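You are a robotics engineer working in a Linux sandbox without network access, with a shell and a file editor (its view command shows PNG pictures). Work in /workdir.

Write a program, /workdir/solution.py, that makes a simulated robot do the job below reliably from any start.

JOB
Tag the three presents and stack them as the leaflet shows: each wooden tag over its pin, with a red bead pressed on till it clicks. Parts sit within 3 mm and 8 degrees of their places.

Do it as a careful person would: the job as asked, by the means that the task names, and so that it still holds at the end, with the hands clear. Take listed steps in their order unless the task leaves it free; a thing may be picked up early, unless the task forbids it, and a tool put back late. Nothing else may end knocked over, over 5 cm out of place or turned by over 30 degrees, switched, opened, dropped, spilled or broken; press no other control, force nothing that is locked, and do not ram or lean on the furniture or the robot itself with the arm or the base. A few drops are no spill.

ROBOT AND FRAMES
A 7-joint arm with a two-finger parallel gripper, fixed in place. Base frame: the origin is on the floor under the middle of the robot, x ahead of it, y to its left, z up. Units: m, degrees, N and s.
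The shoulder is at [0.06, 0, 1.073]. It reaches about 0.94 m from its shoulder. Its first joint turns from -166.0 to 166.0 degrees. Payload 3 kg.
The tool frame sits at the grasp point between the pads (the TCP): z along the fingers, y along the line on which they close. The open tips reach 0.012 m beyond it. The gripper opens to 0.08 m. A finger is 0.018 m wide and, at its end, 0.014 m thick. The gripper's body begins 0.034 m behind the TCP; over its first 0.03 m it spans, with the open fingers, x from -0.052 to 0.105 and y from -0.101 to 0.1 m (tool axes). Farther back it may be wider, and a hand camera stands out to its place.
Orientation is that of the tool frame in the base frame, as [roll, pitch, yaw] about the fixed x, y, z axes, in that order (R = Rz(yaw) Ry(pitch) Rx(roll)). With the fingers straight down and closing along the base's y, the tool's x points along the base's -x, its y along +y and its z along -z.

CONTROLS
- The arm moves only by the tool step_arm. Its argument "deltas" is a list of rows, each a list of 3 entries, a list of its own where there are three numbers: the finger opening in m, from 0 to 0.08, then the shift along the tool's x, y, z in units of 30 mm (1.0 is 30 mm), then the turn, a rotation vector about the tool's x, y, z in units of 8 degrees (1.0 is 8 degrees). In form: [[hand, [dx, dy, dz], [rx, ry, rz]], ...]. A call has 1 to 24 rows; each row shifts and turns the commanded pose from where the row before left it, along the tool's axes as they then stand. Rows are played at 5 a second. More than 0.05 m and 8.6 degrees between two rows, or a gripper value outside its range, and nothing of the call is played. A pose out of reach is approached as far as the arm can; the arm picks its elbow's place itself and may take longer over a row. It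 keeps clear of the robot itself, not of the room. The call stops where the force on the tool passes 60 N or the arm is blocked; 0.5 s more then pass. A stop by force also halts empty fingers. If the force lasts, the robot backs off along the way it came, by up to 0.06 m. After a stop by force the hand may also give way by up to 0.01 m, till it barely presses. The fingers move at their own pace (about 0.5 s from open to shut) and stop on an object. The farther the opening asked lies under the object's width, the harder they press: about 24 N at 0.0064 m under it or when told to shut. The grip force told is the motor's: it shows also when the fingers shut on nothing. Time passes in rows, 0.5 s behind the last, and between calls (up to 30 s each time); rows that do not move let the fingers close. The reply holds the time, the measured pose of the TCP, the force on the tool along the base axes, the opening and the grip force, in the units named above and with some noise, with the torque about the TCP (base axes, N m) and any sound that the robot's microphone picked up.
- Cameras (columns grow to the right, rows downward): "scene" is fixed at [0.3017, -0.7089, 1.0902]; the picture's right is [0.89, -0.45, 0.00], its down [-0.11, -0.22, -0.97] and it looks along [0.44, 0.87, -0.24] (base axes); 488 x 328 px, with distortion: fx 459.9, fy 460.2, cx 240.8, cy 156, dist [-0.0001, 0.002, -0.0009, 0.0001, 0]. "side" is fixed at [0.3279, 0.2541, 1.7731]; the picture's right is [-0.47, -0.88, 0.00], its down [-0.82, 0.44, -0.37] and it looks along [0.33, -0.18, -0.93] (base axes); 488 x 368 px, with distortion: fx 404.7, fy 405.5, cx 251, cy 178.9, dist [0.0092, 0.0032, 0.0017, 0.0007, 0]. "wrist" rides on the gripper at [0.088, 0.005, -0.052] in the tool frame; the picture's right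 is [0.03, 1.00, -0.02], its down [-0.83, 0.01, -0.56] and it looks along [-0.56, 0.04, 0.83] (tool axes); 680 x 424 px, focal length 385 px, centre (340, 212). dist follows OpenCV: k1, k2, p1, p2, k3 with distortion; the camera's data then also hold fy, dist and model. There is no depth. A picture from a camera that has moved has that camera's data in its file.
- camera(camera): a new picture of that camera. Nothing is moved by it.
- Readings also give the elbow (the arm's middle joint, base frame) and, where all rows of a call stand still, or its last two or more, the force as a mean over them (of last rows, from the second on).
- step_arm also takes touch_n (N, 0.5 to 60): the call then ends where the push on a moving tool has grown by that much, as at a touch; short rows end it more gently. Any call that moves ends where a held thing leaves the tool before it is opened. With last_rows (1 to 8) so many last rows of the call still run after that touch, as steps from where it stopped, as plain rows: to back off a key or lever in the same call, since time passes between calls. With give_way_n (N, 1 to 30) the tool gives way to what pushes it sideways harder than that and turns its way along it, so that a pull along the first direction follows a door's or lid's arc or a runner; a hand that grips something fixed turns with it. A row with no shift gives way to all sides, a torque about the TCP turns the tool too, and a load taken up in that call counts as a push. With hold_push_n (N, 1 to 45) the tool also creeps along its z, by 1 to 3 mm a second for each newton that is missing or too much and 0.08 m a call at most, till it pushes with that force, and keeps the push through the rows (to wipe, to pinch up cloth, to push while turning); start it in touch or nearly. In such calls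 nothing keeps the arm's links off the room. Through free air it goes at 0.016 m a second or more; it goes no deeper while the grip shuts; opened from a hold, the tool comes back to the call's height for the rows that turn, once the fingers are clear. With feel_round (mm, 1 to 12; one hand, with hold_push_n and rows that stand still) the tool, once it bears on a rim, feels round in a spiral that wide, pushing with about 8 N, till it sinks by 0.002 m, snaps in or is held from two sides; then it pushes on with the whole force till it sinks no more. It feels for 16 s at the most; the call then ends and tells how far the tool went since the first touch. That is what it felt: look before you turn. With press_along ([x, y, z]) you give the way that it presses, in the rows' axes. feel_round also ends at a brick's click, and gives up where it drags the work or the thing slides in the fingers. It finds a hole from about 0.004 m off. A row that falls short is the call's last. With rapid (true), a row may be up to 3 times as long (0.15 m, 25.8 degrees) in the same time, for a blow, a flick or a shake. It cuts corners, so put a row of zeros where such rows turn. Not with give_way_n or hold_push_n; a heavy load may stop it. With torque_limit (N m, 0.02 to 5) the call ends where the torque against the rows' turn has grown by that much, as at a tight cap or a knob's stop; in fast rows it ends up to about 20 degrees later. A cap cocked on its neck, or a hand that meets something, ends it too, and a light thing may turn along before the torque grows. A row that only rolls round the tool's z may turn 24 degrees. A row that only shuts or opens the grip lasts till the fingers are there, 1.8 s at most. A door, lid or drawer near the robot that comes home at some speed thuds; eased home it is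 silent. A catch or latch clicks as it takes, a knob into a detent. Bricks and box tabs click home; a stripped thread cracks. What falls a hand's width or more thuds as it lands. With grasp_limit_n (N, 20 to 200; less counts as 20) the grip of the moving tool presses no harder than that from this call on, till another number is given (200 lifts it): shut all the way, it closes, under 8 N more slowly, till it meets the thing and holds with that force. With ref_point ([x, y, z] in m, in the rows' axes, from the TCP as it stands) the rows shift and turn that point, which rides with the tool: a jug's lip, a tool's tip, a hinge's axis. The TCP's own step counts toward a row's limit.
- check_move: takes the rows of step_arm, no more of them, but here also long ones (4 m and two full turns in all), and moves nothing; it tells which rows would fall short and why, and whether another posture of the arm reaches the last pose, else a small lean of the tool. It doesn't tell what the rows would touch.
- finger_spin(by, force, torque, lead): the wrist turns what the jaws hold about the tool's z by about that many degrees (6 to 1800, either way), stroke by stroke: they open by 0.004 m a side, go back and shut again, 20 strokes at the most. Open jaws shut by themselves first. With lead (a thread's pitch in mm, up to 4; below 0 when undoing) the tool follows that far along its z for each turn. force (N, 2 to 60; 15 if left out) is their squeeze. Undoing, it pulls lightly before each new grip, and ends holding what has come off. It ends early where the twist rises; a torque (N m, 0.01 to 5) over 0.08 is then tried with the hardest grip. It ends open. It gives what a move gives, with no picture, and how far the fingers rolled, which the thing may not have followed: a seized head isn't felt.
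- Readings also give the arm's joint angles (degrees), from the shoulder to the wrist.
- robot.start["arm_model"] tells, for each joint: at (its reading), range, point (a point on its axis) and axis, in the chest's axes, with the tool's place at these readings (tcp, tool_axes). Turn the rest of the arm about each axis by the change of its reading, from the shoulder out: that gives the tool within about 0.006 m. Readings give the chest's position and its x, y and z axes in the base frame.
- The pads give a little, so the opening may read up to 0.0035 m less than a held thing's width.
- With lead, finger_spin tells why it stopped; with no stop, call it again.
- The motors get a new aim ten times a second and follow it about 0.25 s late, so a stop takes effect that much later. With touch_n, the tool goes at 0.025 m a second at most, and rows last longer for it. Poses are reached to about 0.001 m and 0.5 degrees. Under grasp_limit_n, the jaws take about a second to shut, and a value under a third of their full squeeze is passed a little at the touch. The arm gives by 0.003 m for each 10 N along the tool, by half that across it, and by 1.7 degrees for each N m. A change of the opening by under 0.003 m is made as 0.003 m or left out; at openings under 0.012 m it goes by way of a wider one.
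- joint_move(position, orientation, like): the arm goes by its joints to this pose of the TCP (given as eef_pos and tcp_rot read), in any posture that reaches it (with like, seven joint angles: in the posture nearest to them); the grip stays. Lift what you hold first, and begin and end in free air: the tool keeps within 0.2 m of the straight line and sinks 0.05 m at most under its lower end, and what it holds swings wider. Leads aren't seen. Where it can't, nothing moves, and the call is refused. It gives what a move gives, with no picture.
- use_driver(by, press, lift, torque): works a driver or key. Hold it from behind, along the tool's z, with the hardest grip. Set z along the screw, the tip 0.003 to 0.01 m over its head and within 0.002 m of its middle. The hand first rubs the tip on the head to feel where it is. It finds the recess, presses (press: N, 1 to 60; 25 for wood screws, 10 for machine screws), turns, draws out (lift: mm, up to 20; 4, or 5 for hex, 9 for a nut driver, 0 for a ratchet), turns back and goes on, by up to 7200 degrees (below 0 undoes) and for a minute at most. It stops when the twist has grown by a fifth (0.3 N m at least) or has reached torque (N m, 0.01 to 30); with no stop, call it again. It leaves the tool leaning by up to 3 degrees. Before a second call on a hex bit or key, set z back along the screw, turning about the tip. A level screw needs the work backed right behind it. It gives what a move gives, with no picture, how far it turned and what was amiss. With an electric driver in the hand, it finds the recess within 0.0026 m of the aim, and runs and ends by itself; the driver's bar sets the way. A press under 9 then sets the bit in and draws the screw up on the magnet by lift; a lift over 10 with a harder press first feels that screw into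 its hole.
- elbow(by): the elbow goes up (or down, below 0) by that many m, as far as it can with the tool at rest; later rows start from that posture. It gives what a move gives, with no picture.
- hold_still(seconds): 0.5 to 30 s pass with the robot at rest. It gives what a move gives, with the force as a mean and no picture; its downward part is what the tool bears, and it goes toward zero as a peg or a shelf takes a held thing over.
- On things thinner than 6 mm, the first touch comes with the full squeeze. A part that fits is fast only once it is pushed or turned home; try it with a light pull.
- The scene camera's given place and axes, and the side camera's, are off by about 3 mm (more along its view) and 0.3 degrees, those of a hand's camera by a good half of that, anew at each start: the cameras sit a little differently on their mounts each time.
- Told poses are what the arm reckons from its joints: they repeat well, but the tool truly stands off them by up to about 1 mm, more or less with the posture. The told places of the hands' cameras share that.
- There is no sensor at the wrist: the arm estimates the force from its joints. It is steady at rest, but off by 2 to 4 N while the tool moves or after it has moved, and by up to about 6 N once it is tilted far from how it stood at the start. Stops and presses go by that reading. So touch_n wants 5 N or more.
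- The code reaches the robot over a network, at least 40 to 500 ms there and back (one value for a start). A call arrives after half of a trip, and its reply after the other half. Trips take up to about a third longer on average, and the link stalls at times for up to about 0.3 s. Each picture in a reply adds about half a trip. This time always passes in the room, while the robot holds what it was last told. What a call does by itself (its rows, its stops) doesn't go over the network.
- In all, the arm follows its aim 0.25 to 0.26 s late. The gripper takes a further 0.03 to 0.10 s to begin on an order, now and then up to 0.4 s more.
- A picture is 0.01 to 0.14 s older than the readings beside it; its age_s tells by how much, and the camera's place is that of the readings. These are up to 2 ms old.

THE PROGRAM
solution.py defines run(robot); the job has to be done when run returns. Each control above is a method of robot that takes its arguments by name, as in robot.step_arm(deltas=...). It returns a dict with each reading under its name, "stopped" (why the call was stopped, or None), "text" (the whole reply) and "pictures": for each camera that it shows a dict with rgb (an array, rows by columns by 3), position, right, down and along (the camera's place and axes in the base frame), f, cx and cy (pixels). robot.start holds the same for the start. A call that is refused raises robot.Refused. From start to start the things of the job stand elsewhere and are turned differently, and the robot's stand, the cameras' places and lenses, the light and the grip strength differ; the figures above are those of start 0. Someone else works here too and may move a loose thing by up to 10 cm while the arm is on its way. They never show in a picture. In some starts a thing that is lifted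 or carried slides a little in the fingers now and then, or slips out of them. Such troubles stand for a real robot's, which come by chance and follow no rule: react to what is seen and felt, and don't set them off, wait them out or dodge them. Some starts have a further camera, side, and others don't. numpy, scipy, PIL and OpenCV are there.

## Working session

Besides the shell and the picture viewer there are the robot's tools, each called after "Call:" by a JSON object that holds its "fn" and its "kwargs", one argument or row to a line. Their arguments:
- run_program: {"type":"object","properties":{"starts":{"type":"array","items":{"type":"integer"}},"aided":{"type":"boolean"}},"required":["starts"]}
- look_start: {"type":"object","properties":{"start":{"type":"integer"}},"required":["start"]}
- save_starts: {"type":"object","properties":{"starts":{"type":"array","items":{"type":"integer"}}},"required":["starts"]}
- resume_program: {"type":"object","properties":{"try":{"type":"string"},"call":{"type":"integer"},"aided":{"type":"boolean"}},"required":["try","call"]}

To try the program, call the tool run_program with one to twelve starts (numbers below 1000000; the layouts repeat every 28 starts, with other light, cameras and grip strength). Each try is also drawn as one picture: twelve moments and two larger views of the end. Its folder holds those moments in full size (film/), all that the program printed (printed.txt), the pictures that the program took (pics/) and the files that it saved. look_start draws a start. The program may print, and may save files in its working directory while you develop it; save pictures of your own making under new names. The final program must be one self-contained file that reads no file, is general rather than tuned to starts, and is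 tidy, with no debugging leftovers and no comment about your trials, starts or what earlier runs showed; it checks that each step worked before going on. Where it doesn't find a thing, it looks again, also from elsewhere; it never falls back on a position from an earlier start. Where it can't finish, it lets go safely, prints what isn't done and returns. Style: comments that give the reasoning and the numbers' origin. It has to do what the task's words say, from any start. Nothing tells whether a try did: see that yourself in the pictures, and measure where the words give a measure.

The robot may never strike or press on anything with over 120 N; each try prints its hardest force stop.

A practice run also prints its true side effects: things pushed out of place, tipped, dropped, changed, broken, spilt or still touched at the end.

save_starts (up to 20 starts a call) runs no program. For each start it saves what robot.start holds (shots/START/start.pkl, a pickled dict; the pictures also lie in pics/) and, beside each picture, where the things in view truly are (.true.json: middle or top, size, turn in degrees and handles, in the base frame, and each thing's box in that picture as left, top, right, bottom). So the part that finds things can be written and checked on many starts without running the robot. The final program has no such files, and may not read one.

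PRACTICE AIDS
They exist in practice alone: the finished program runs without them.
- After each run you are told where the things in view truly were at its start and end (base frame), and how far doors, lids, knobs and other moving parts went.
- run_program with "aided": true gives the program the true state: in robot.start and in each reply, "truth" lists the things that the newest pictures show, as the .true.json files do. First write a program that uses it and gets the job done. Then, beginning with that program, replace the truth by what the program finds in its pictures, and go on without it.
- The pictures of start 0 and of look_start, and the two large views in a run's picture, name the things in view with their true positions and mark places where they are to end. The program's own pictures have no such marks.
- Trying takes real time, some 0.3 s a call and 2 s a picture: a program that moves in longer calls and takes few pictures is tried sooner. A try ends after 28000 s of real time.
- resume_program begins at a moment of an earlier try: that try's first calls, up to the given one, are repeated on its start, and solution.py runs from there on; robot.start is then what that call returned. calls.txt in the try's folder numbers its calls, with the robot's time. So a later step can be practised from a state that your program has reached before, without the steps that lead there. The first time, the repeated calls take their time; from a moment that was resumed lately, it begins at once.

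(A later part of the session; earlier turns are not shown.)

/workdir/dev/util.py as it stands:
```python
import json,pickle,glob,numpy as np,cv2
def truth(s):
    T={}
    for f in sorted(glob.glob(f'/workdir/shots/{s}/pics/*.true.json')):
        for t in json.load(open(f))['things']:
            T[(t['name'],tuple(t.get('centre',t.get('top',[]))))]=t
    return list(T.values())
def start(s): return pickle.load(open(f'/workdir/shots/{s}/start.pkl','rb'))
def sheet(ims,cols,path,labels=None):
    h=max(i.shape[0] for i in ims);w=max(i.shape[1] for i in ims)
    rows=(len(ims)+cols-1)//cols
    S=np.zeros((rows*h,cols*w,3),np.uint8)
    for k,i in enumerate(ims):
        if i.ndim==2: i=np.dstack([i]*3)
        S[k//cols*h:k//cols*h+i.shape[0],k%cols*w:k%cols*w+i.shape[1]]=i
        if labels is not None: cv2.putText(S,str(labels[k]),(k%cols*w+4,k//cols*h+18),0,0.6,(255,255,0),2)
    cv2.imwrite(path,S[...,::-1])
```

View /workdir/v/scene0.png

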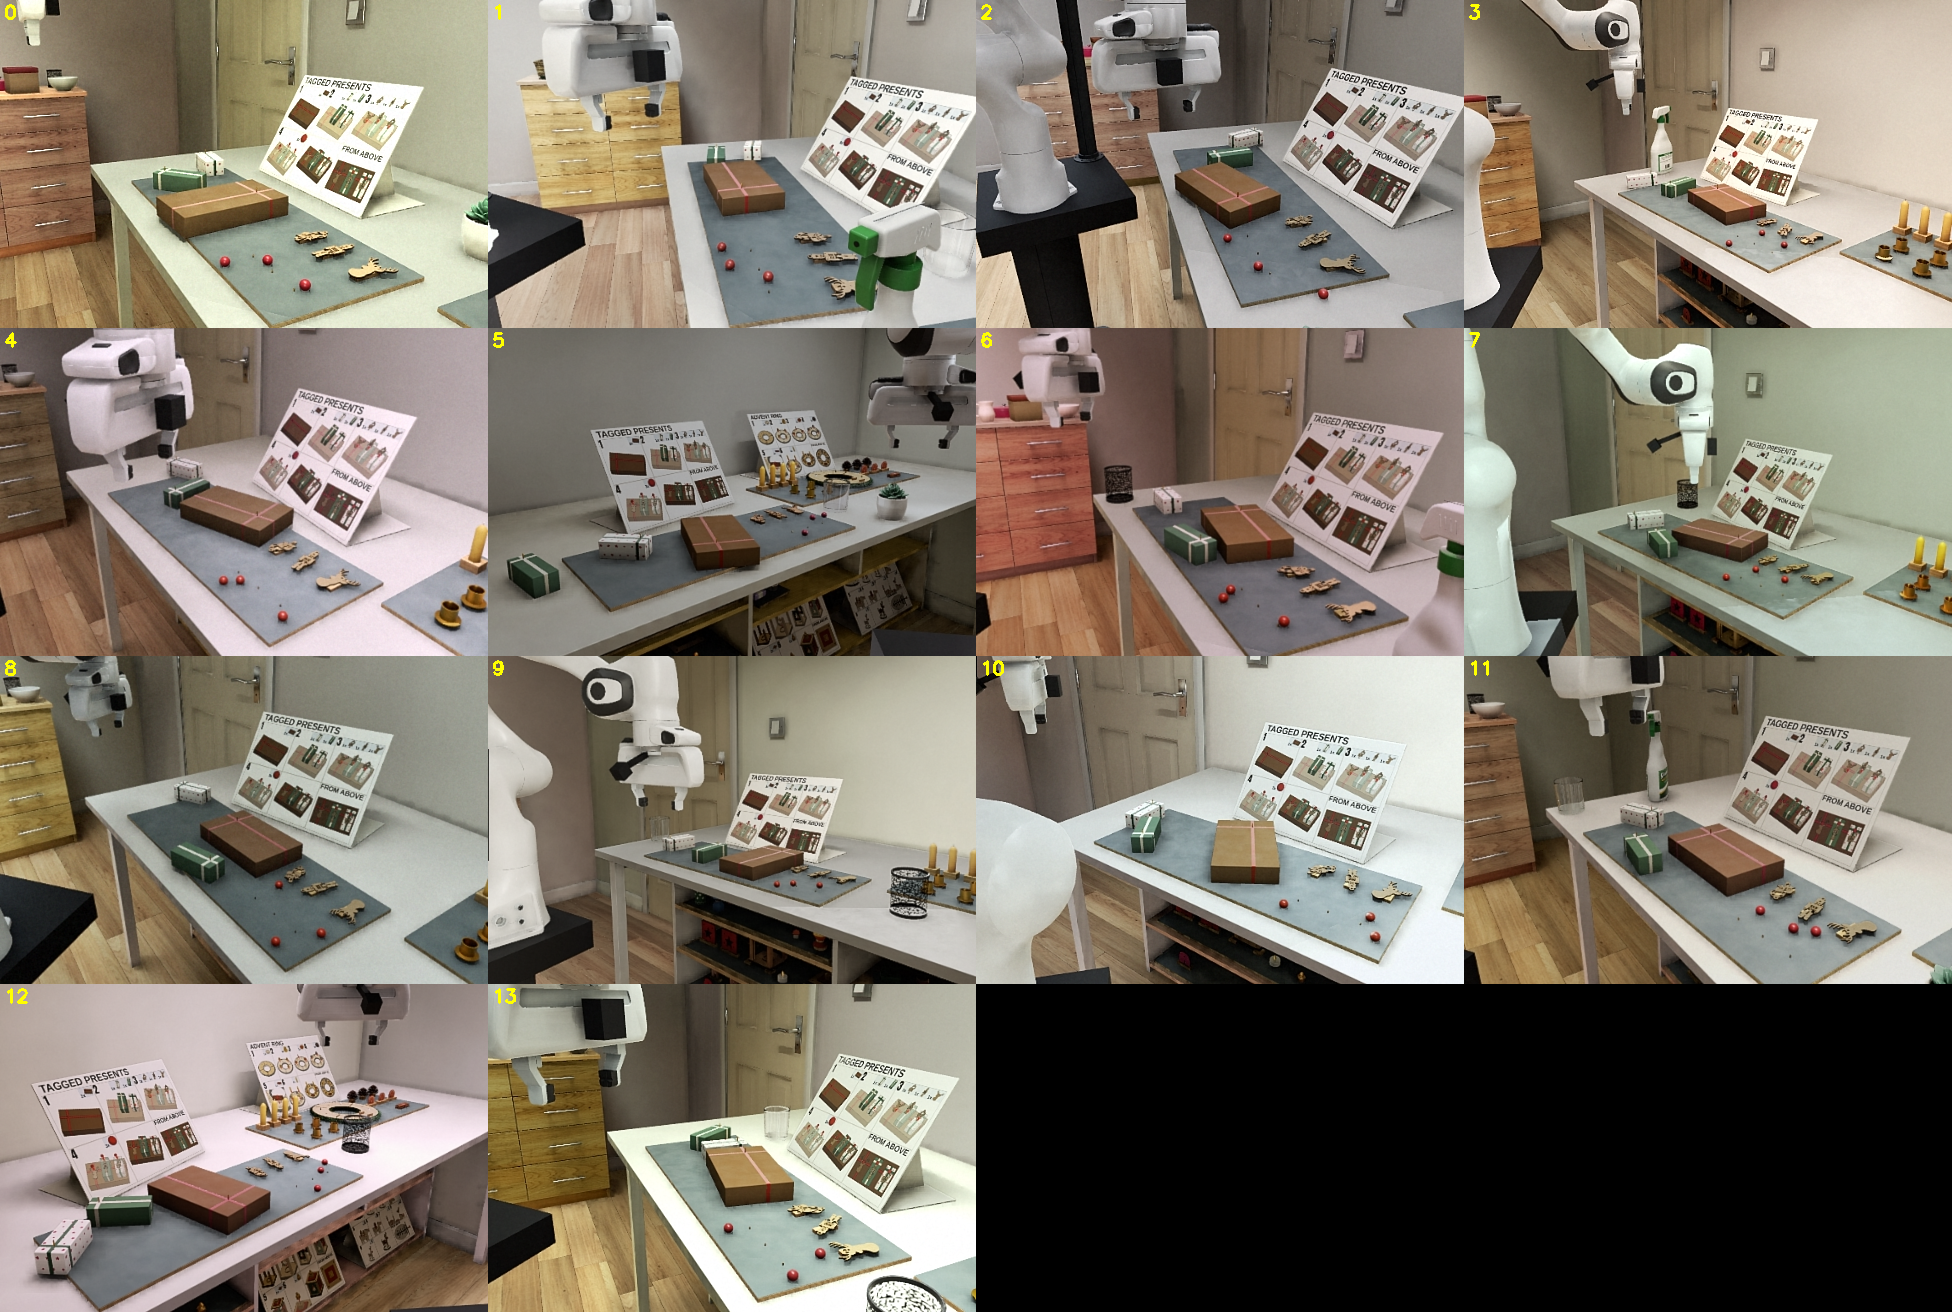

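View /workdir/v/scene1.png

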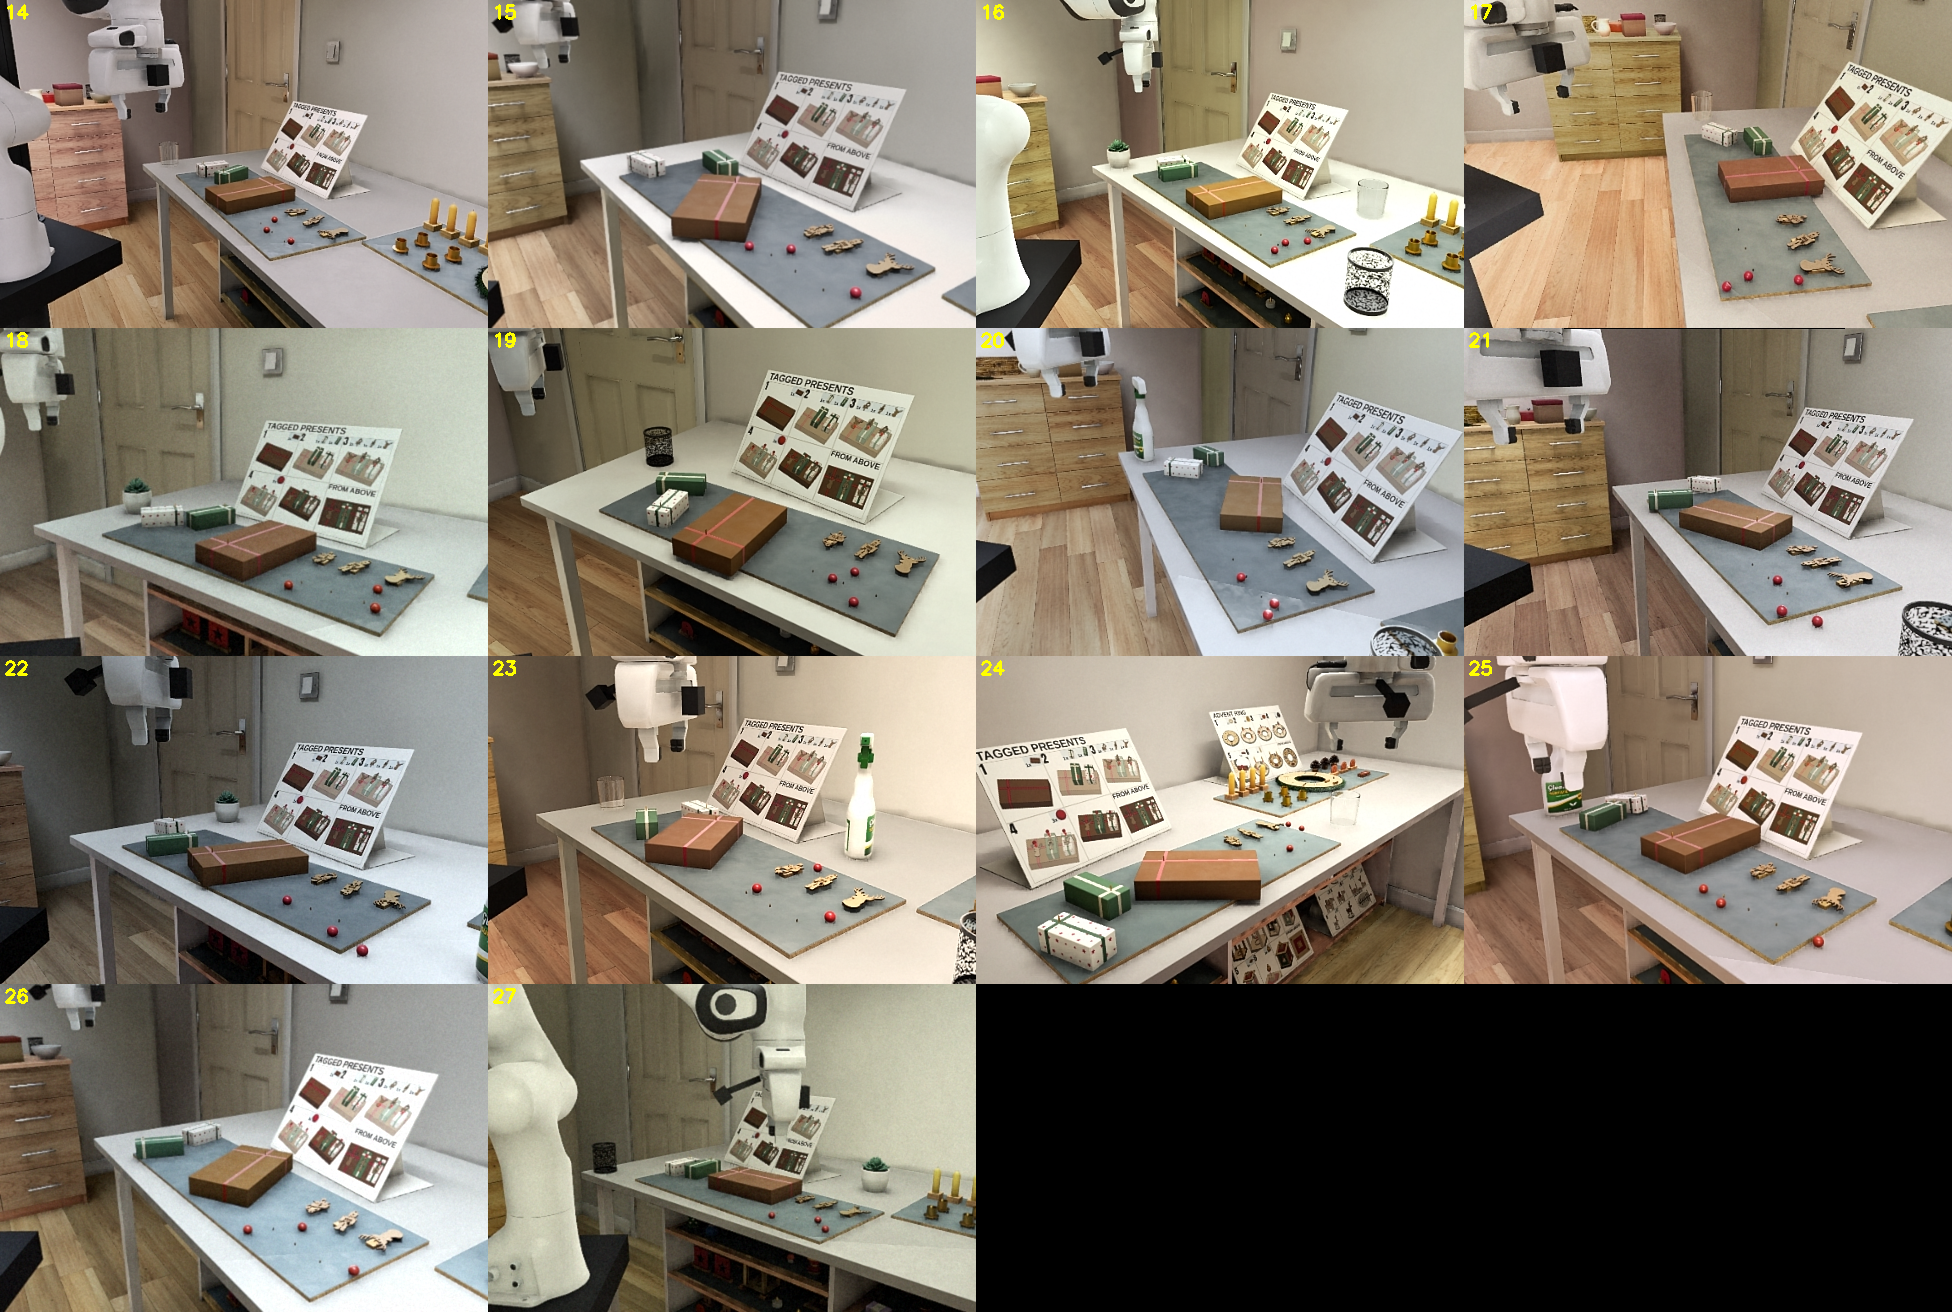

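```bash
cd /workdir/dev; python3 -c "
from util import *
for s in range(14,40):
    d=start(s);print(s,d['eef_pos'],list(d['pictures'])[2:],end=' ')
    for t in truth(s): print('|',t['name'][:5],*[round(x*1000) for x in t.get('centre')],int(t.get('yaw')),('T%d'%t['tilt']) if t.get('tilt') else '',end='')
    print()
"
```

```text
14 [0.401, 0.0895, 1.1213] ['side'] | big b 308 618 785 -118 | slim  145 757 785 172 | starr 38 786 785 147 | reind 630 513 766 155 | nutcr 554 555 766 171 | candy 482 594 766 137 | red b 557 407 765 137 | red b 473 433 765 145 | red b 457 506 765 60 
15 [0.1758, 0.5008, 1.0783] ['side'] | big b 516 485 777 -98 | slim  492 759 777 -151 | starr 285 746 777 45 | reind 819 273 758 -56 | nutcr 758 341 758 -65 | candy 720 398 758 -52 | red b 749 194 757 -46 | red b 659 322 757 168 | red b 581 328 757 -144 
16 [0.2995, 0.3985, 1.0959] ['side'] | big b 539 458 773 31 | slim  347 680 773 -61 | starr 319 764 773 -68 | reind 760 263 754 132 | nutcr 710 330 754 -61 | candy 663 388 754 111 | red b 633 159 753 43 | red b 661 197 753 -46 | red b 715 207 753 -151 | taggi 516 489 744 -54 
17 [0.4169, 0.0878, 1.0606] ['side'] | big b 625 547 769 -139 | slim  505 747 769 -136 | starr 381 730 769 -102 | reind 827 308 751 -48 | nutcr 779 365 751 -25 | candy 733 420 751 132 | red b 725 216 749 -57 | red b 804 253 749 50 | red b 703 174 749 20 
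18 [0.0758, 0.4363, 1.0435] ['side'] | big b 471 478 777 38 | slim  383 708 777 -63 | starr 254 732 777 -84 | reind 721 324 759 -61 | nutcr 654 383 759 -66 | candy 606 433 759 131 | red b 623 218 758 -32 | red b 502 314 758 80 | red b 655 281 758 -58 
19 [0.1955, 0.4123, 1.0835] ['side'] | big b 524 442 783 46 | slim  444 691 783 72 | starr 401 568 783 147 | reind 824 273 765 -45 | nutcr 776 333 765 -58 | candy 725 380 765 129 | red b 677 192 764 -89 | red b 669 260 764 -117 | red b 716 269 764 48 
20 [0.3842, 0.2003, 1.1002] ['side'] | big b 643 505 779 -83 | slim  437 816 776 -135 T5| starr 396 682 779 91 | reind 823 229 761 -44 | nutcr 774 298 761 -39 | candy 731 348 761 -48 | red b 734 121 759 -41 | red b 740 151 759 -12 | red b 672 208 759 -19 
21 [0.4558, 0.0494, 1.0455] ['side'] | big b 452 558 777 171 | slim  211 641 777 130 | starr 202 843 774 73 T5| reind 748 424 759 137 | nutcr 683 462 759 135 | candy 633 505 759 133 | red b 636 354 758 95 | red b 728 275 750 120 | red b 676 264 758 43 
22 [0.4116, 0.1015, 1.0536] ['side'] | big b 507 429 779 25 | slim  309 544 779 -63 | starr 253 727 776 -140 T6| reind 780 271 761 165 | nutcr 721 319 761 153 | candy 672 371 761 -44 | red b 596 250 760 103 | red b 704 101 751 -19 | red b 665 140 760 -1 
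23 [0.5559, 0.0326, 1.0282] ['side'] | big b 488 386 780 -94 | slim  330 464 780 24 | starr 431 586 780 -132 | reind 839 179 762 -29 | nutcr 773 235 762 -34 | candy 708 282 762 139 | red b 661 183 760 -119 | red b 790 107 760 -76 | red b 761 304 760 78 | taggi 544 343 752 -40 
24 [0.4062, 0.1668, 1.0391] ['side'] | big b 515 439 767 -96 | slim  451 630 767 138 | starr 310 636 767 -36 | reind 816 234 749 143 | nutcr 760 297 749 -54 | candy 717 345 749 115 | red b 652 217 748 155 | red b 842 172 739 25 | red b 804 144 739 8 | taggi 567 439 740 -50 
25 [0.3941, -0.1469, 1.0412] ['side'] | big b 801 129 781 8 | slim  701 428 781 -67 | starr 801 492 779 -155 T7| reind 832 -206 762 115 | nutcr 821 -124 762 91 | candy 819 -48 762 103 | red b 722 -268 752 -127 | red b 669 -99 761 68 | red b 677 -39 761 -164 
26 [0.1988, 0.504, 1.1125] ['side'] | big b 564 408 786 -119 | slim  335 598 786 103 | starr 443 716 786 -44 | reind 802 130 767 123 | nutcr 755 194 767 -37 | candy 710 257 767 143 | red b 565 168 766 107 | red b 726 39 766 -104 | red b 665 175 766 98 
27 [0.4703, 0.0043, 1.0049] ['side'] | big b 473 537 771 -44 | slim  317 736 771 -39 | starr 247 768 771 -46 | reind 706 317 752 -61 | nutcr 649 376 752 -58 | candy 604 434 752 -52 | red b 609 204 751 34 | red b 605 265 751 -107 | red b 498 303 751 87 
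28 [0.4036, -0.1952, 1.098] ['side'] | big b 661 104 772 -176 | slim  641 310 772 40 | starr 770 432 772 -6 | reind 758 -227 754 -84 | nutcr 751 -148 754 -90 | candy 751 -82 754 -89 | red b 644 -218 753 16 | red b 572 -100 753 144 | red b 635 -126 753 122 
29 [0.3824, 0.0112, 1.0751] ['side'] | big b 407 495 778 134 | slim  242 648 778 31 | starr 296 786 776 -156 T6| reind 750 228 760 127 | nutcr 699 296 760 119 | candy 646 347 760 122 | red b 624 191 758 -137 | red b 552 191 758 -34 | red b 509 235 758 -128 
30 [0.3572, 0.4301, 1.0468] ['side'] | big b 310 388 784 -174 | slim  135 502 784 170 | starr 7 635 784 8 | reind 639 439 766 -28 | nutcr 555 450 766 -174 | candy 485 470 766 179 | red b 467 306 764 -117 | red b 673 367 756 151 | red b 570 309 764 43 | taggi 316 454 756 -14 | taggi 386 743 881 -4 
31 [0.4194, 0.109, 1.0409] ['side'] | big b 665 410 774 -67 | slim  532 588 774 132 | starr 403 700 771 -81 T7| reind 849 156 756 127 | nutcr 797 212 756 -24 | candy 762 271 756 -66 | red b 634 145 755 141 | red b 768 121 755 -157 | red b 731 199 755 18 
32 [0.4467, 0.0228, 1.0438] ['side'] | big b 473 604 780 165 | slim  309 665 780 163 | starr 207 830 780 75 | reind 738 442 762 -47 | nutcr 672 486 762 -19 | candy 616 518 762 142 | red b 677 314 761 -110 | red b 551 365 761 20 | red b 578 378 761 58 
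33 [0.397, -0.034, 1.0936] ['side'] | big b 447 506 780 20 | slim  243 844 771 -37 | starr 381 704 780 180 | reind 752 305 762 -58 | nutcr 700 361 762 137 | candy 653 412 762 -74 | red b 684 258 761 12 | red b 554 292 761 90 | red b 711 223 761 -76 
34 [0.3678, 0.3838, 1.0859] ['side'] | big b 557 556 782 -60 | slim  465 452 782 -128 | starr 304 732 782 38 | reind 793 290 764 130 | nutcr 737 354 764 135 | candy 692 406 764 107 | red b 584 274 762 6 | red b 589 305 762 109 | red b 691 230 762 -1 | taggi 545 507 754 -52 
35 [0.1787, 0.4618, 1.0265] ['side'] | big b 506 495 771 142 | slim  342 464 771 21 | starr 273 681 771 109 | reind 733 253 752 121 | nutcr 686 313 752 -70 | candy 629 366 752 136 | red b 588 305 751 16 | red b 511 261 751 -83 | red b 650 245 751 27 | taggi 475 453 742 -48 
36 [0.408, 0.3837, 1.0177] ['side'] | big b 430 481 784 -35 | slim  349 348 784 -111 | starr 167 723 784 77 | reind 693 299 766 157 | nutcr 625 354 766 127 | candy 567 387 766 -11 | red b 650 217 765 -24 | red b 542 339 765 12 | red b 577 171 765 -156 | taggi 402 447 757 -37 | taggi 521 741 881 -24 
37 [0.4404, 0.1703, 1.0734] ['side'] | big b 687 -264 781 169 | slim  686 -61 781 -94 | starr 742 125 781 74 | reind 695 -520 763 59 | nutcr 703 -447 763 -116 | candy 721 -375 763 69 | red b 555 -388 762 -126 | red b 610 -486 762 -123 | red b 586 -421 762 -163 
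38 [0.2066, 0.5191, 1.1102] ['side'] | big b 476 520 780 -105 | slim  248 655 780 166 | starr 250 786 780 -40 | reind 723 293 761 -75 | nutcr 671 354 761 151 | candy 624 407 761 -82 | red b 642 227 759 35 | red b 497 302 759 -10 | red b 621 173 759 159 | taggi 462 500 751 -49 
39 [0.4075, 0.3841, 1.0212] ['side'] | big b 430 615 777 -37 | slim  264 568 777 45 | starr 153 770 777 -103 | reind 709 455 759 132 | nutcr 638 494 759 -19 | candy 577 534 759 169 | red b 617 425 758 10 | red b 652 429 758 -31 | red b 554 457 758 -154 | taggi 412 580 750 -34 
```

```bash
cd /workdir; cat > dev/base0.py <<'E'
import numpy as np, cv2, json, os, sys
from scipy.spatial.transform import Rotation as Rot
def rpy(a): return Rot.from_euler('xyz',a,degrees=True).as_matrix()
def Rz(d): return Rot.from_euler('z',d,degrees=True).as_matrix()
def Ry(d): return Rot.from_euler('y',d,degrees=True).as_matrix()
def Rx(d): return Rot.from_euler('x',d,degrees=True).as_matrix()
DOWN=np.diag([-1.,1,-1])
def tool(head,pitch=0): return Rz(head)@Ry(-pitch)@DOWN
class Arm:
    def __init__(s,robot):
        s.r=robot; s.take(robot.start); s.w=0.08
    def take(s,o):
        s.o=o; s.p=np.array(o['eef_pos']); s.R=rpy(o['tcp_rot']); return o
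    def rows(s,p,R,step=0.04,ang=8):
        rv=Rot.from_matrix(s.R.T@R).as_rotvec()
        n=int(max(1,np.ceil(np.linalg.norm(p-s.p)/step),np.ceil(np.degrees(np.linalg.norm(rv))/ang)))
        out=[];Rc=s.R
        for i in range(n):
            out.append([s.w,list(Rc.T@(p-s.p)/n/0.03),list(np.degrees(rv)/n/8)]); Rc=Rc@Rot.from_rotvec(rv/n).as_matrix()
        return out
    def go(s,p,R=None,step=0.04,**k):
        R=s.R if R is None else R
        rows=s.rows(np.array(p,float),R,step)
        for i in range(0,len(rows),24):
            o=s.take(s.r.step_arm(deltas=rows[i:i+24],**k))
            if o['stopped']: print('stopped',o['stopped']); break
        print('go',np.round(p,4),'err',np.round((s.p-p)*1000,1),np.round(np.degrees(Rot.from_matrix(s.R@R.T).as_rotvec()),2),o['joint angles'],o['force'],o['t'])
        return o
    def look(s,target,dist,head,pitch):
        R=tool(head,pitch); al=R@np.array([-0.56,0.04,0.83]); al/=np.linalg.norm(al)
        c=np.array(target)-al*dist
        s.go(c-R@np.array([0.088,0.005,-0.052]),R)
        return s.r.camera(camera='wrist')
E
cat dev/base0.py > solution.py; cat >> solution.py <<'E'
def run(robot):
    print(os.getcwd(), [m for m in dir(robot) if m[0]!='_'])
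    print(robot.start.get('truth'))
    a=Arm(robot)
    o=a.look([0.92,0.12,0.88],0.36,0,28)
    print(o['text']); print(o.keys()); print(o.get('truth'))
    print(a.o['text'],a.o.keys(),a.o['pictures'].keys())
    o=a.look([0.92,0.2,0.94],0.22,0,28)
    o=a.look([0.92,0.03,0.94],0.22,0,28)
    o=a.look([0.89,0.2,0.84],0.22,0,25)
    o=a.look([0.89,0.02,0.84],0.20,0,25)
    a.go([0.6,0,1.05],tool(0))
    a.look([0.66,0.1,0.79],0.3,0,-20)
    a.look([0.64,0.31,0.79],0.2,0,0)
    a.look([0.77,0.43,0.79],0.2,30,10)
    a.go([0.6,0,1.0],tool(0))
    a.look([0.75,-0.15,0.75],0.22,0,-20)
    a.look([0.75,-0.08,0.75],0.14,0,0)
    a.look([0.75,-0.15,0.75],0.14,0,0)
    a.look([0.75,-0.22,0.75],0.14,0,0)
    a.look([0.644,-0.218,0.75],0.14,0,0)
    a.look([0.75,-0.15,0.76],0.25,0,25)
E
```

```text
(no output)
```

Call:
{"fn": "run_program", "kwargs": {
  "starts": [0],
  "aided": true
}}

```text
start 0: the program ran to its end; ended at 35 s after 30 calls; force stops 0; side effects: none; picture: runs/004_start0/film.png
truly, at the start (base frame, m): big brown present middle [0.661, 0.105, 0.772], turned -175.0 degrees; slim green present middle [0.641, 0.31, 0.772], turned 40.0 degrees; starry present middle [0.77, 0.433, 0.772], turned -6.0 degrees; reindeer tag middle [0.758, -0.227, 0.754], turned -84.0 degrees; nutcracker tag middle [0.751, -0.148, 0.754], turned -90.0 degrees; candy cane tag middle [0.751, -0.082, 0.754], turned -89.0 degrees; red bead middle [0.644, -0.218, 0.753], turned 16.0 degrees; red bead middle [0.572, -0.1, 0.753], turned 144.0 degrees; red bead middle [0.635, -0.126, 0.753], turned 122.0 degrees
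truly, at the end (base frame, m): big brown present middle [0.661, 0.105, 0.772], turned -175.0 degrees; slim green present middle [0.641, 0.31, 0.772], turned 40.0 degrees; starry present middle [0.77, 0.433, 0.772], turned -6.0 degrees; reindeer tag middle [0.758, -0.227, 0.754], turned -84.0 degrees; nutcracker tag middle [0.751, -0.148, 0.754], turned -90.0 degrees; candy cane tag middle [0.751, -0.082, 0.754], turned -89.0 degrees; red bead middle [0.644, -0.218, 0.753], turned 16.0 degrees; red bead middle [0.572, -0.1, 0.753], turned 144.0 degrees; red bead middle [0.635, -0.126, 0.753], turned 122.0 degrees; tagging board middle [0.691, 0.085, 0.745], turned -90.0 degrees; brass candle cup middle [0.821, -0.419, 0.76], turned -90.0 degrees; brass candle cup middle [0.891, -0.419, 0.76], turned -90.0 degrees; succulent middle [0.997, -0.25, 0.79], turned -162.0 degrees; brass candle cup middle [0.821, -0.503, 0.76], turned -90.0 degrees; beeswax candle middle [0.993, -0.363, 0.788], turned -90.0 degrees; brass candle cup middle [0.891, -0.503, 0.76], turned -90.0 degrees
, -0.21]
gripper_width: 0.0801
grasp_force: 0.0
joint angles: [29.2, 9.8, -20.5, 121.0, -3.5, 22.2, 12.6]
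elbow: [0.188, 0.038, 1.3711]
joints allow a turn about the tool's z of: [150.0, -230.0]
chest position: [0.0, -0.0, 1.073]
chest axes: [[1.0, -0.0001, 0.0], [0.0001, 1.0, 0.0], [0.0, 0.0, 1.0]] dict_keys(['stopped', 'text', 't', 'eef_pos', 'tcp_rot', 'force', 'moment', 'gripper_width', 'grasp_force', 'joint angles', 'elbow', "joints allow a turn about the tool's z of", 'chest position', 'chest axes', 'truth', 'pictures']) dict_keys([])
go [0.828  0.1862 1.0386] err [-0.6 -0.5 -0.6] [ 0.18  0.2  -0.01] [29.1, 34.2, -18.3, 85.8, 5.0, 34.5, 12.8] [-0.6, 1.0, 1.4] 4.7
go [0.828  0.0162 1.0386] err [-0.   0.4  0.6] [ 0.26 -0.1   0.14] [13.6, 29.2, -14.3, 93.1, 11.6, 30.8, -5.7] [1.2, 1.8, 1.0] 6.8
go [0.8033 0.1862 0.9433] err [ 0.8 -0.7 -0.6] [-0.45 -0.1  -0.41] [29.2, 37.9, -16.9, 93.3, 5.0, 26.3, 14.1] [1.3, 0.9, 2.0] 8.8
go [0.8204 0.007  0.933 ] err [ 0.6  0.7 -1.1] [0.18 0.1  0.18] [10.5, 37.0, -10.9, 95.5, 13.7, 23.7, -8.3] [-0.1, 0.5, 2.1] 10.8
go [0.6  0.   1.05] err [-0.7 -0.7  0.2] [-0.1 -0.2 -0.1] [16.0, -0.3, -16.0, 122.1, -0.2, 57.9, 0.2] [1.3, 1.6, -0.2] 13.2
go [0.6524 0.083  1.0019] err [0.7 0.8 0.2] [ 0.19  0.3  -0.07] [17.1, 25.3, -11.9, 91.8, 7.1, 83.8, 3.3] [0.3, -0.4, 0.8] 14.5
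go [0.6162 0.297  0.9037] err [-0.9 -0.8 -0.6] [-0.1 -0.1 -0. ] [35.6, 25.8, -8.0, 109.3, 4.8, 45.2, 25.1] [0.6, 2.1, 0.6] 16.7
go [0.7391 0.3972 0.8978] err [-0.7  0.9  1. ] [-0.05  0.09  0.1 ] [31.1, 49.3, -1.0, 72.0, 0.9, 48.8, -0.1] [1.0, 1.5, 1.6] 18.5
go [0.6 0.  1. ] err [ 0.8 -0.7 -1.8] [ 0.2 -0.2  0. ] [13.2, 3.7, -13.5, 125.6, 1.3, 50.6, -1.1] [-0.2, 1.0, 1.6] 21.8
go [ 0.7617 -0.1638  0.8843] err [ 0.7  1.3 -0.1] [0.09 0.1  0.27] [-4.8, 62.6, -15.3, 46.4, 8.7, 91.7, -15.9] [0.4, 0.7, -0.1] 24.8
go [ 0.7598 -0.0906  0.814 ] err [ 0.3 -0.5  0.9] [-0.1 -0.1 -0.5] [3.4, 47.3, -13.1, 87.7, 13.2, 46.3, -14.3] [2.4, 0.5, 0.5] 26.4
go [ 0.7598 -0.1606  0.814 ] err [-0.2 -0.1 -0.9] [-0.  -0.   0.2] [-2.6, 49.6, -13.0, 83.8, 13.3, 48.1, -20.2] [0.4, 1.3, 0.4] 28.6
go [ 0.7598 -0.2306  0.814 ] err [-0.5 -0.4 -0.4] [-0.  -0.   0.2] [-8.6, 53.1, -13.0, 77.2, 13.3, 51.2, -25.1] [0.9, 1.4, 0.8] 30.8
go [ 0.6538 -0.2286  0.814 ] err [ 0.7 -0.   0.4] [-0.1 -0.   0.2] [-6.4, 37.4, -15.2, 106.7, 15.0, 37.8, -30.8] [1.3, 2.0, 0.5] 33.1
go [ 0.6376 -0.165   0.8787] err [ 0.4  0.4 -0.7] [-0.27  0.   -0.33] [-17.0, 21.3, 4.7, 129.9, 37.0, 5.5, -48.8] [0.5, 2.5, -0.7] 35.1
```

```bash
cd /workdir; ls runs/004_start0 runs/004_start0/pics; head -c 6000 runs/004_start0/printed.txt; cat runs/004_start0/calls.txt | head -8
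```

```text
runs/004_start0:
calls.txt
film
film.png
pics
printed.txt
solution.py

runs/004_start0/pics:
000_scene.json
000_scene.png
000_side.json
000_side.png
000_wrist.json
000_wrist.png
002_wrist.json
002_wrist.png
004_wrist.json
004_wrist.png
007_wrist.json
007_wrist.png
009_wrist.json
009_wrist.png
012_wrist.json
012_wrist.png
015_wrist.json
015_wrist.png
018_wrist.json
018_wrist.png
020_wrist.json
020_wrist.png
024_wrist.json
024_wrist.png
026_wrist.json
026_wrist.png
029_wrist.json
029_wrist.png
031_wrist.json
031_wrist.png
033_wrist.json
033_wrist.png
036_wrist.json
036_wrist.png
/workdir/runs/004_start0 ['Refused', 'start']
[{'name': 'big brown present', 'centre': [0.661, 0.105, 0.772], 'size': [0.234, 0.14, 0.054], 'yaw': -175.0, 'tilt': 0, 'foot_top_z': [0.746, 0.799]}, {'name': 'slim green present', 'centre': [0.641, 0.31, 0.772], 'size': [0.05, 0.122, 0.054], 'yaw': 40.0, 'tilt': 0, 'foot_top_z': [0.746, 0.799]}, {'name': 'starry present', 'centre': [0.77, 0.433, 0.772], 'size': [0.05, 0.108, 0.054], 'yaw': -6.0, 'tilt': 0, 'foot_top_z': [0.746, 0.799]}, {'name': 'reindeer tag', 'centre': [0.758, -0.227, 0.754], 'size': [0.053, 0.076, 0.003], 'yaw': -84.0, 'tilt': 0, 'foot_top_z': [0.753, 0.756]}, {'name': 'nutcracker tag', 'centre': [0.751, -0.148, 0.754], 'size': [0.027, 0.083, 0.003], 'yaw': -90.0, 'tilt': 0, 'foot_top_z': [0.753, 0.756]}, {'name': 'candy cane tag', 'centre': [0.751, -0.082, 0.754], 'size': [0.035, 0.071, 0.003], 'yaw': -89.0, 'tilt': 0, 'foot_top_z': [0.753, 0.756]}, {'name': 'red bead', 'centre': [0.644, -0.218, 0.753], 'size': [0.017, 0.017, 0.015], 'yaw': 16.0, 'tilt': 0, 'foot_top_z': [0.746, 0.761]}, {'name': 'red bead', 'centre': [0.572, -0.1, 0.753], 'size': [0.017, 0.017, 0.015], 'yaw': 144.0, 'tilt': 0, 'foot_top_z': [0.746, 0.761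]}, {'name': 'red bead', 'centre': [0.635, -0.126, 0.753], 'size': [0.017, 0.017, 0.015], 'yaw': 122.0, 'tilt': 0, 'foot_top_z': [0.746, 0.761]}]
go [0.7045 0.1006 1.0442] err [ 0.4 -0.3  0.3] [-0.18 -0.1   0.11] [29.2, 9.8, -20.5, 121.0, -3.5, 22.2, 12.6] [0.5, 1.7, 0.6] 3.0
taken
dict_keys(['stopped', 'text', 'taken', 'truth', 'pictures'])
[{'name': 'big brown present', 'centre': [0.661, 0.105, 0.772], 'size': [0.234, 0.14, 0.054], 'yaw': -175.0, 'tilt': 0, 'foot_top_z': [0.746, 0.799]}, {'name': 'slim green present', 'centre': [0.641, 0.31, 0.772], 'size': [0.05, 0.122, 0.054], 'yaw': 40.0, 'tilt': 0, 'foot_top_z': [0.746, 0.799]}, {'name': 'starry present', 'centre': [0.77, 0.433, 0.772], 'size': [0.05, 0.108, 0.054], 'yaw': -6.0, 'tilt': 0, 'foot_top_z': [0.746, 0.799]}, {'name': 'reindeer tag', 'centre': [0.758, -0.227, 0.754], 'size': [0.053, 0.076, 0.003], 'yaw': -84.0, 'tilt': 0, 'foot_top_z': [0.753, 0.756]}, {'name': 'nutcracker tag', 'centre': [0.751, -0.148, 0.754], 'size': [0.027, 0.083, 0.003], 'yaw': -90.0, 'tilt': 0, 'foot_top_z': [0.753, 0.756]}, {'name': 'candy cane tag', 'centre': [0.751, -0.082, 0.754], 'size': [0.035, 0.071, 0.003], 'yaw': -89.0, 'tilt': 0, 'foot_top_z': [0.753, 0.756]}, {'name': 'red bead', 'centre': [0.644, -0.218, 0.753], 'size': [0.017, 0.017, 0.015], 'yaw': 16.0, 'tilt': 0, 'foot_top_z': [0.746, 0.761]}, {'name': 'red bead', 'centre': [0.572, -0.1, 0.753], 'size': [0.017, 0.017, 0.015], 'yaw': 144.0, 'tilt': 0, 'foot_top_z': [0.746, 0.761]}, {'name': 'red bead', 'centre': [0.635, -0.126, 0.753], 'size': [0.017, 0.017, 0.015], 'yaw': 122.0, 'tilt': 0, 'foot_top_z': [0.746, 0.761]}, {'name': 'tagging board', 'centre': [0.691, 0.085, 0.745], 'size': [0.711, 0.271, 0.016], 'yaw': -90.0, 'tilt': 0, 'foot_top_z': [0.737, 0.753]}, {'name':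 'tagging leaflet', 'centre': [1.003, 0.184, 0.87], 'size': [0.42, 0.193, 0.265], 'yaw': -89.0, 'tilt': 0, 'foot_top_z': [0.737, 1.003]}]
t: 3.0
eef_pos: [0.7049, 0.1003, 1.0445]
tcp_rot: [-179.8, 28.1, -179.8]
force: [0.5, 1.7, 0.6]
moment: [-0.21, 0.0, -0.21]
gripper_width: 0.0801
grasp_force: 0.0
joint angles: [29.2, 9.8, -20.5, 121.0, -3.5, 22.2, 12.6]
elbow: [0.188, 0.038, 1.3711]
joints allow a turn about the tool's z of: [150.0, -230.0]
chest position: [0.0, -0.0, 1.073]
chest axes: [[1.0, -0.0001, 0.0], [0.0001, 1.0, 0.0], [0.0, 0.0, 1.0]] dict_keys(['stopped', 'text', 't', 'eef_pos', 'tcp_rot', 'force', 'moment', 'gripper_width', 'grasp_force', 'joint angles', 'elbow', "joints allow a turn about the tool's z of", 'chest position', 'chest axes', 'truth', 'pictures']) dict_keys([])
go [0.828  0.1862 1.0386] err [-0.6 -0.5 -0.6] [ 0.18  0.2  -0.01] [29.1, 34.2, -18.3, 85.8, 5.0, 34.5, 12.8] [-0.6, 1.0, 1.4] 4.7
go [0.828  0.0162 1.0386] err [-0.   0.4  0.6] [ 0.26 -0.1   0.14] [13.6, 29.2, -14.3, 93.1, 11.6, 30.8, -5.7] [1.2, 1.8, 1.0] 6.8
go [0.8033 0.1862 0.9433] err [ 0.8 -0.7 -0.6] [-0.45 -0.1  -0.41] [29.2, 37.9, -16.9, 93.3, 5.0, 26.3, 14.1] [1.3, 0.9, 2.0] 8.8
go [0.8204 0.007  0.933 ] err [ 0.6  0.7 -1.1] [0.18 0.1  0.18] [10.5, 37.0, -10.9, 95.5, 13.7, 23.7, -8.3] [-0.1, 0.5, 2.1] 10.8
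go [0.6  0.   1.05] err [-0.7 -0.7  0.2] [-0.1 -0.2 -0.1] [16.0, -0.3, -16.0, 122.1, -0.2, 57.9, 0.2] [1.3, 1.6, -0.2] 13.2
go [0.6524 0.083  1.0019] err [0.7 0.8 0.2] [ 0.19  0.3  -0.07] [17.1, 25.3, -11.9, 91.8, 7.1, 83.8, 3.3] [0.3, -0.4, 0.8] 14.5
go [0.6162 0.297  0.9037] err [-0.9 -0.8 -0.6] [-0.1 -0.1 -0. ] [35.6, 25.8, -8.0, 109.3, 4.8, 45.2, 25.1] [0.6, 2.1, 0.6] 16.7
go [0.7391 0.3972 0.8978] err [-0.7  0.9  1. ] [-0.05  0.09  0.1 ] [31.1, 49.3, -1.0, 72.0, 0.9, 48.8, -0.1] [1.0, 1.5, 1.6] 18.5
go [0.6 0.  1. ] err [ 0.8 -0.7 -1.8] [ 0.2 -0.2  0. ] [13.2, 3.7, -13.5, 125.6, 1.3, 50.6, -1.1] [-0.2, 1.0, 1.6] 21.8
go [ 0.7617 -0.1638  0.8843] err [ 0.7  1.3 -0.1] [0.09 0.1  0.27] [-4.8, 62.6, -15.3, 46.4, 8.7, 91.7, -15.9] [0.4, 0.7, -0.1] 24.8
go [ 0.7598 -0.0906  0.814 ] err [ 0.3 -0.5  0.9] [-0.1 -0.1 -0.5] [3.4, 47.3, -13.1, 87.7, 13.2, 46.3, -14.3] [2.4, 0.5, 0.5] 26.4
go [ 0.7598 -0.1606  0.814 ] err [-0.2 -0.1 -0.9] [-0.  -0.   0.2] [-2.6, 49.6, -13.0, 83.8, 13.3, 48.1, -20.2] [0.4, 1.3, 0.4] 28.6
go [ 0.7598 -0.2306  0.814 ] err [-0.5 -0.4 -0.4] [-0.  -0.   0.2] [-8.6, 53.1, -13.0, 77.2, 13.3, 51.2, -25.1] [0.9, 1.4, 0.8] 30.8
go [ 0.6538 -0.2286  0.814 ] err [ 0.7 -0.   0.4] [-0.1 -0.   0.2] [-6.4, 37.4, -15.2, 106.7, 15.0, 37.8, -30.8] [1.3, 2.0, 0.5] 33.1
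go [ 0.6376 -0.165   0.8787] err [ 0.4  0.4 -0.7] [-0.27  0.   -0.33] [-17.0, 21.3, 4.7, 129.9, 37.0, 5.5, -48.8] [0.5, 2.5, -0.7] 35.1
1 3.0 s step_arm
2 3.2 s camera
3 4.7 s step_arm
4 5.0 s camera
5 6.8 s step_arm
6 7.0 s camera
7 8.8 s step_arm
8 9.0 s camera
```

View /workdir/runs/004_start0/film.png

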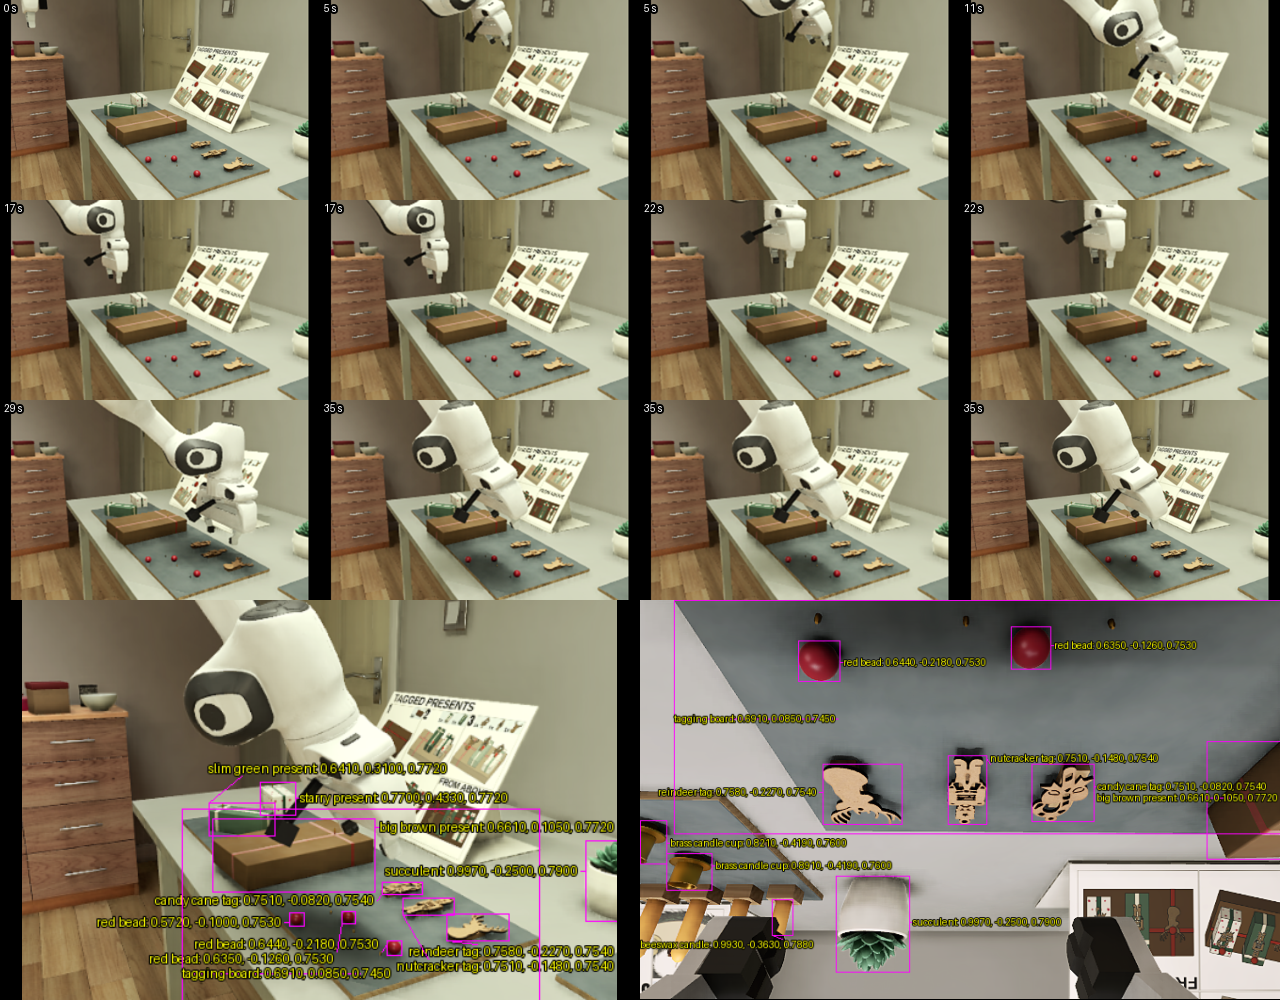

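```bash
cd /workdir/dev; python3 -c "
from util import *
fs=sorted(glob.glob('../runs/004_start0/pics/*wrist.png'))[1:]
L=lambda f:cv2.resize(cv2.imread(f)[::-1,::-1,::-1],None,fx=1.45,fy=1.45,interpolation=cv2.INTER_CUBIC)
sheet([L(f) for f in fs[:6]],2,'../v/a.png')
sheet([L(f) for f in fs[6:14]],2,'../v/b.png')
"
```

```text
(no output)
```

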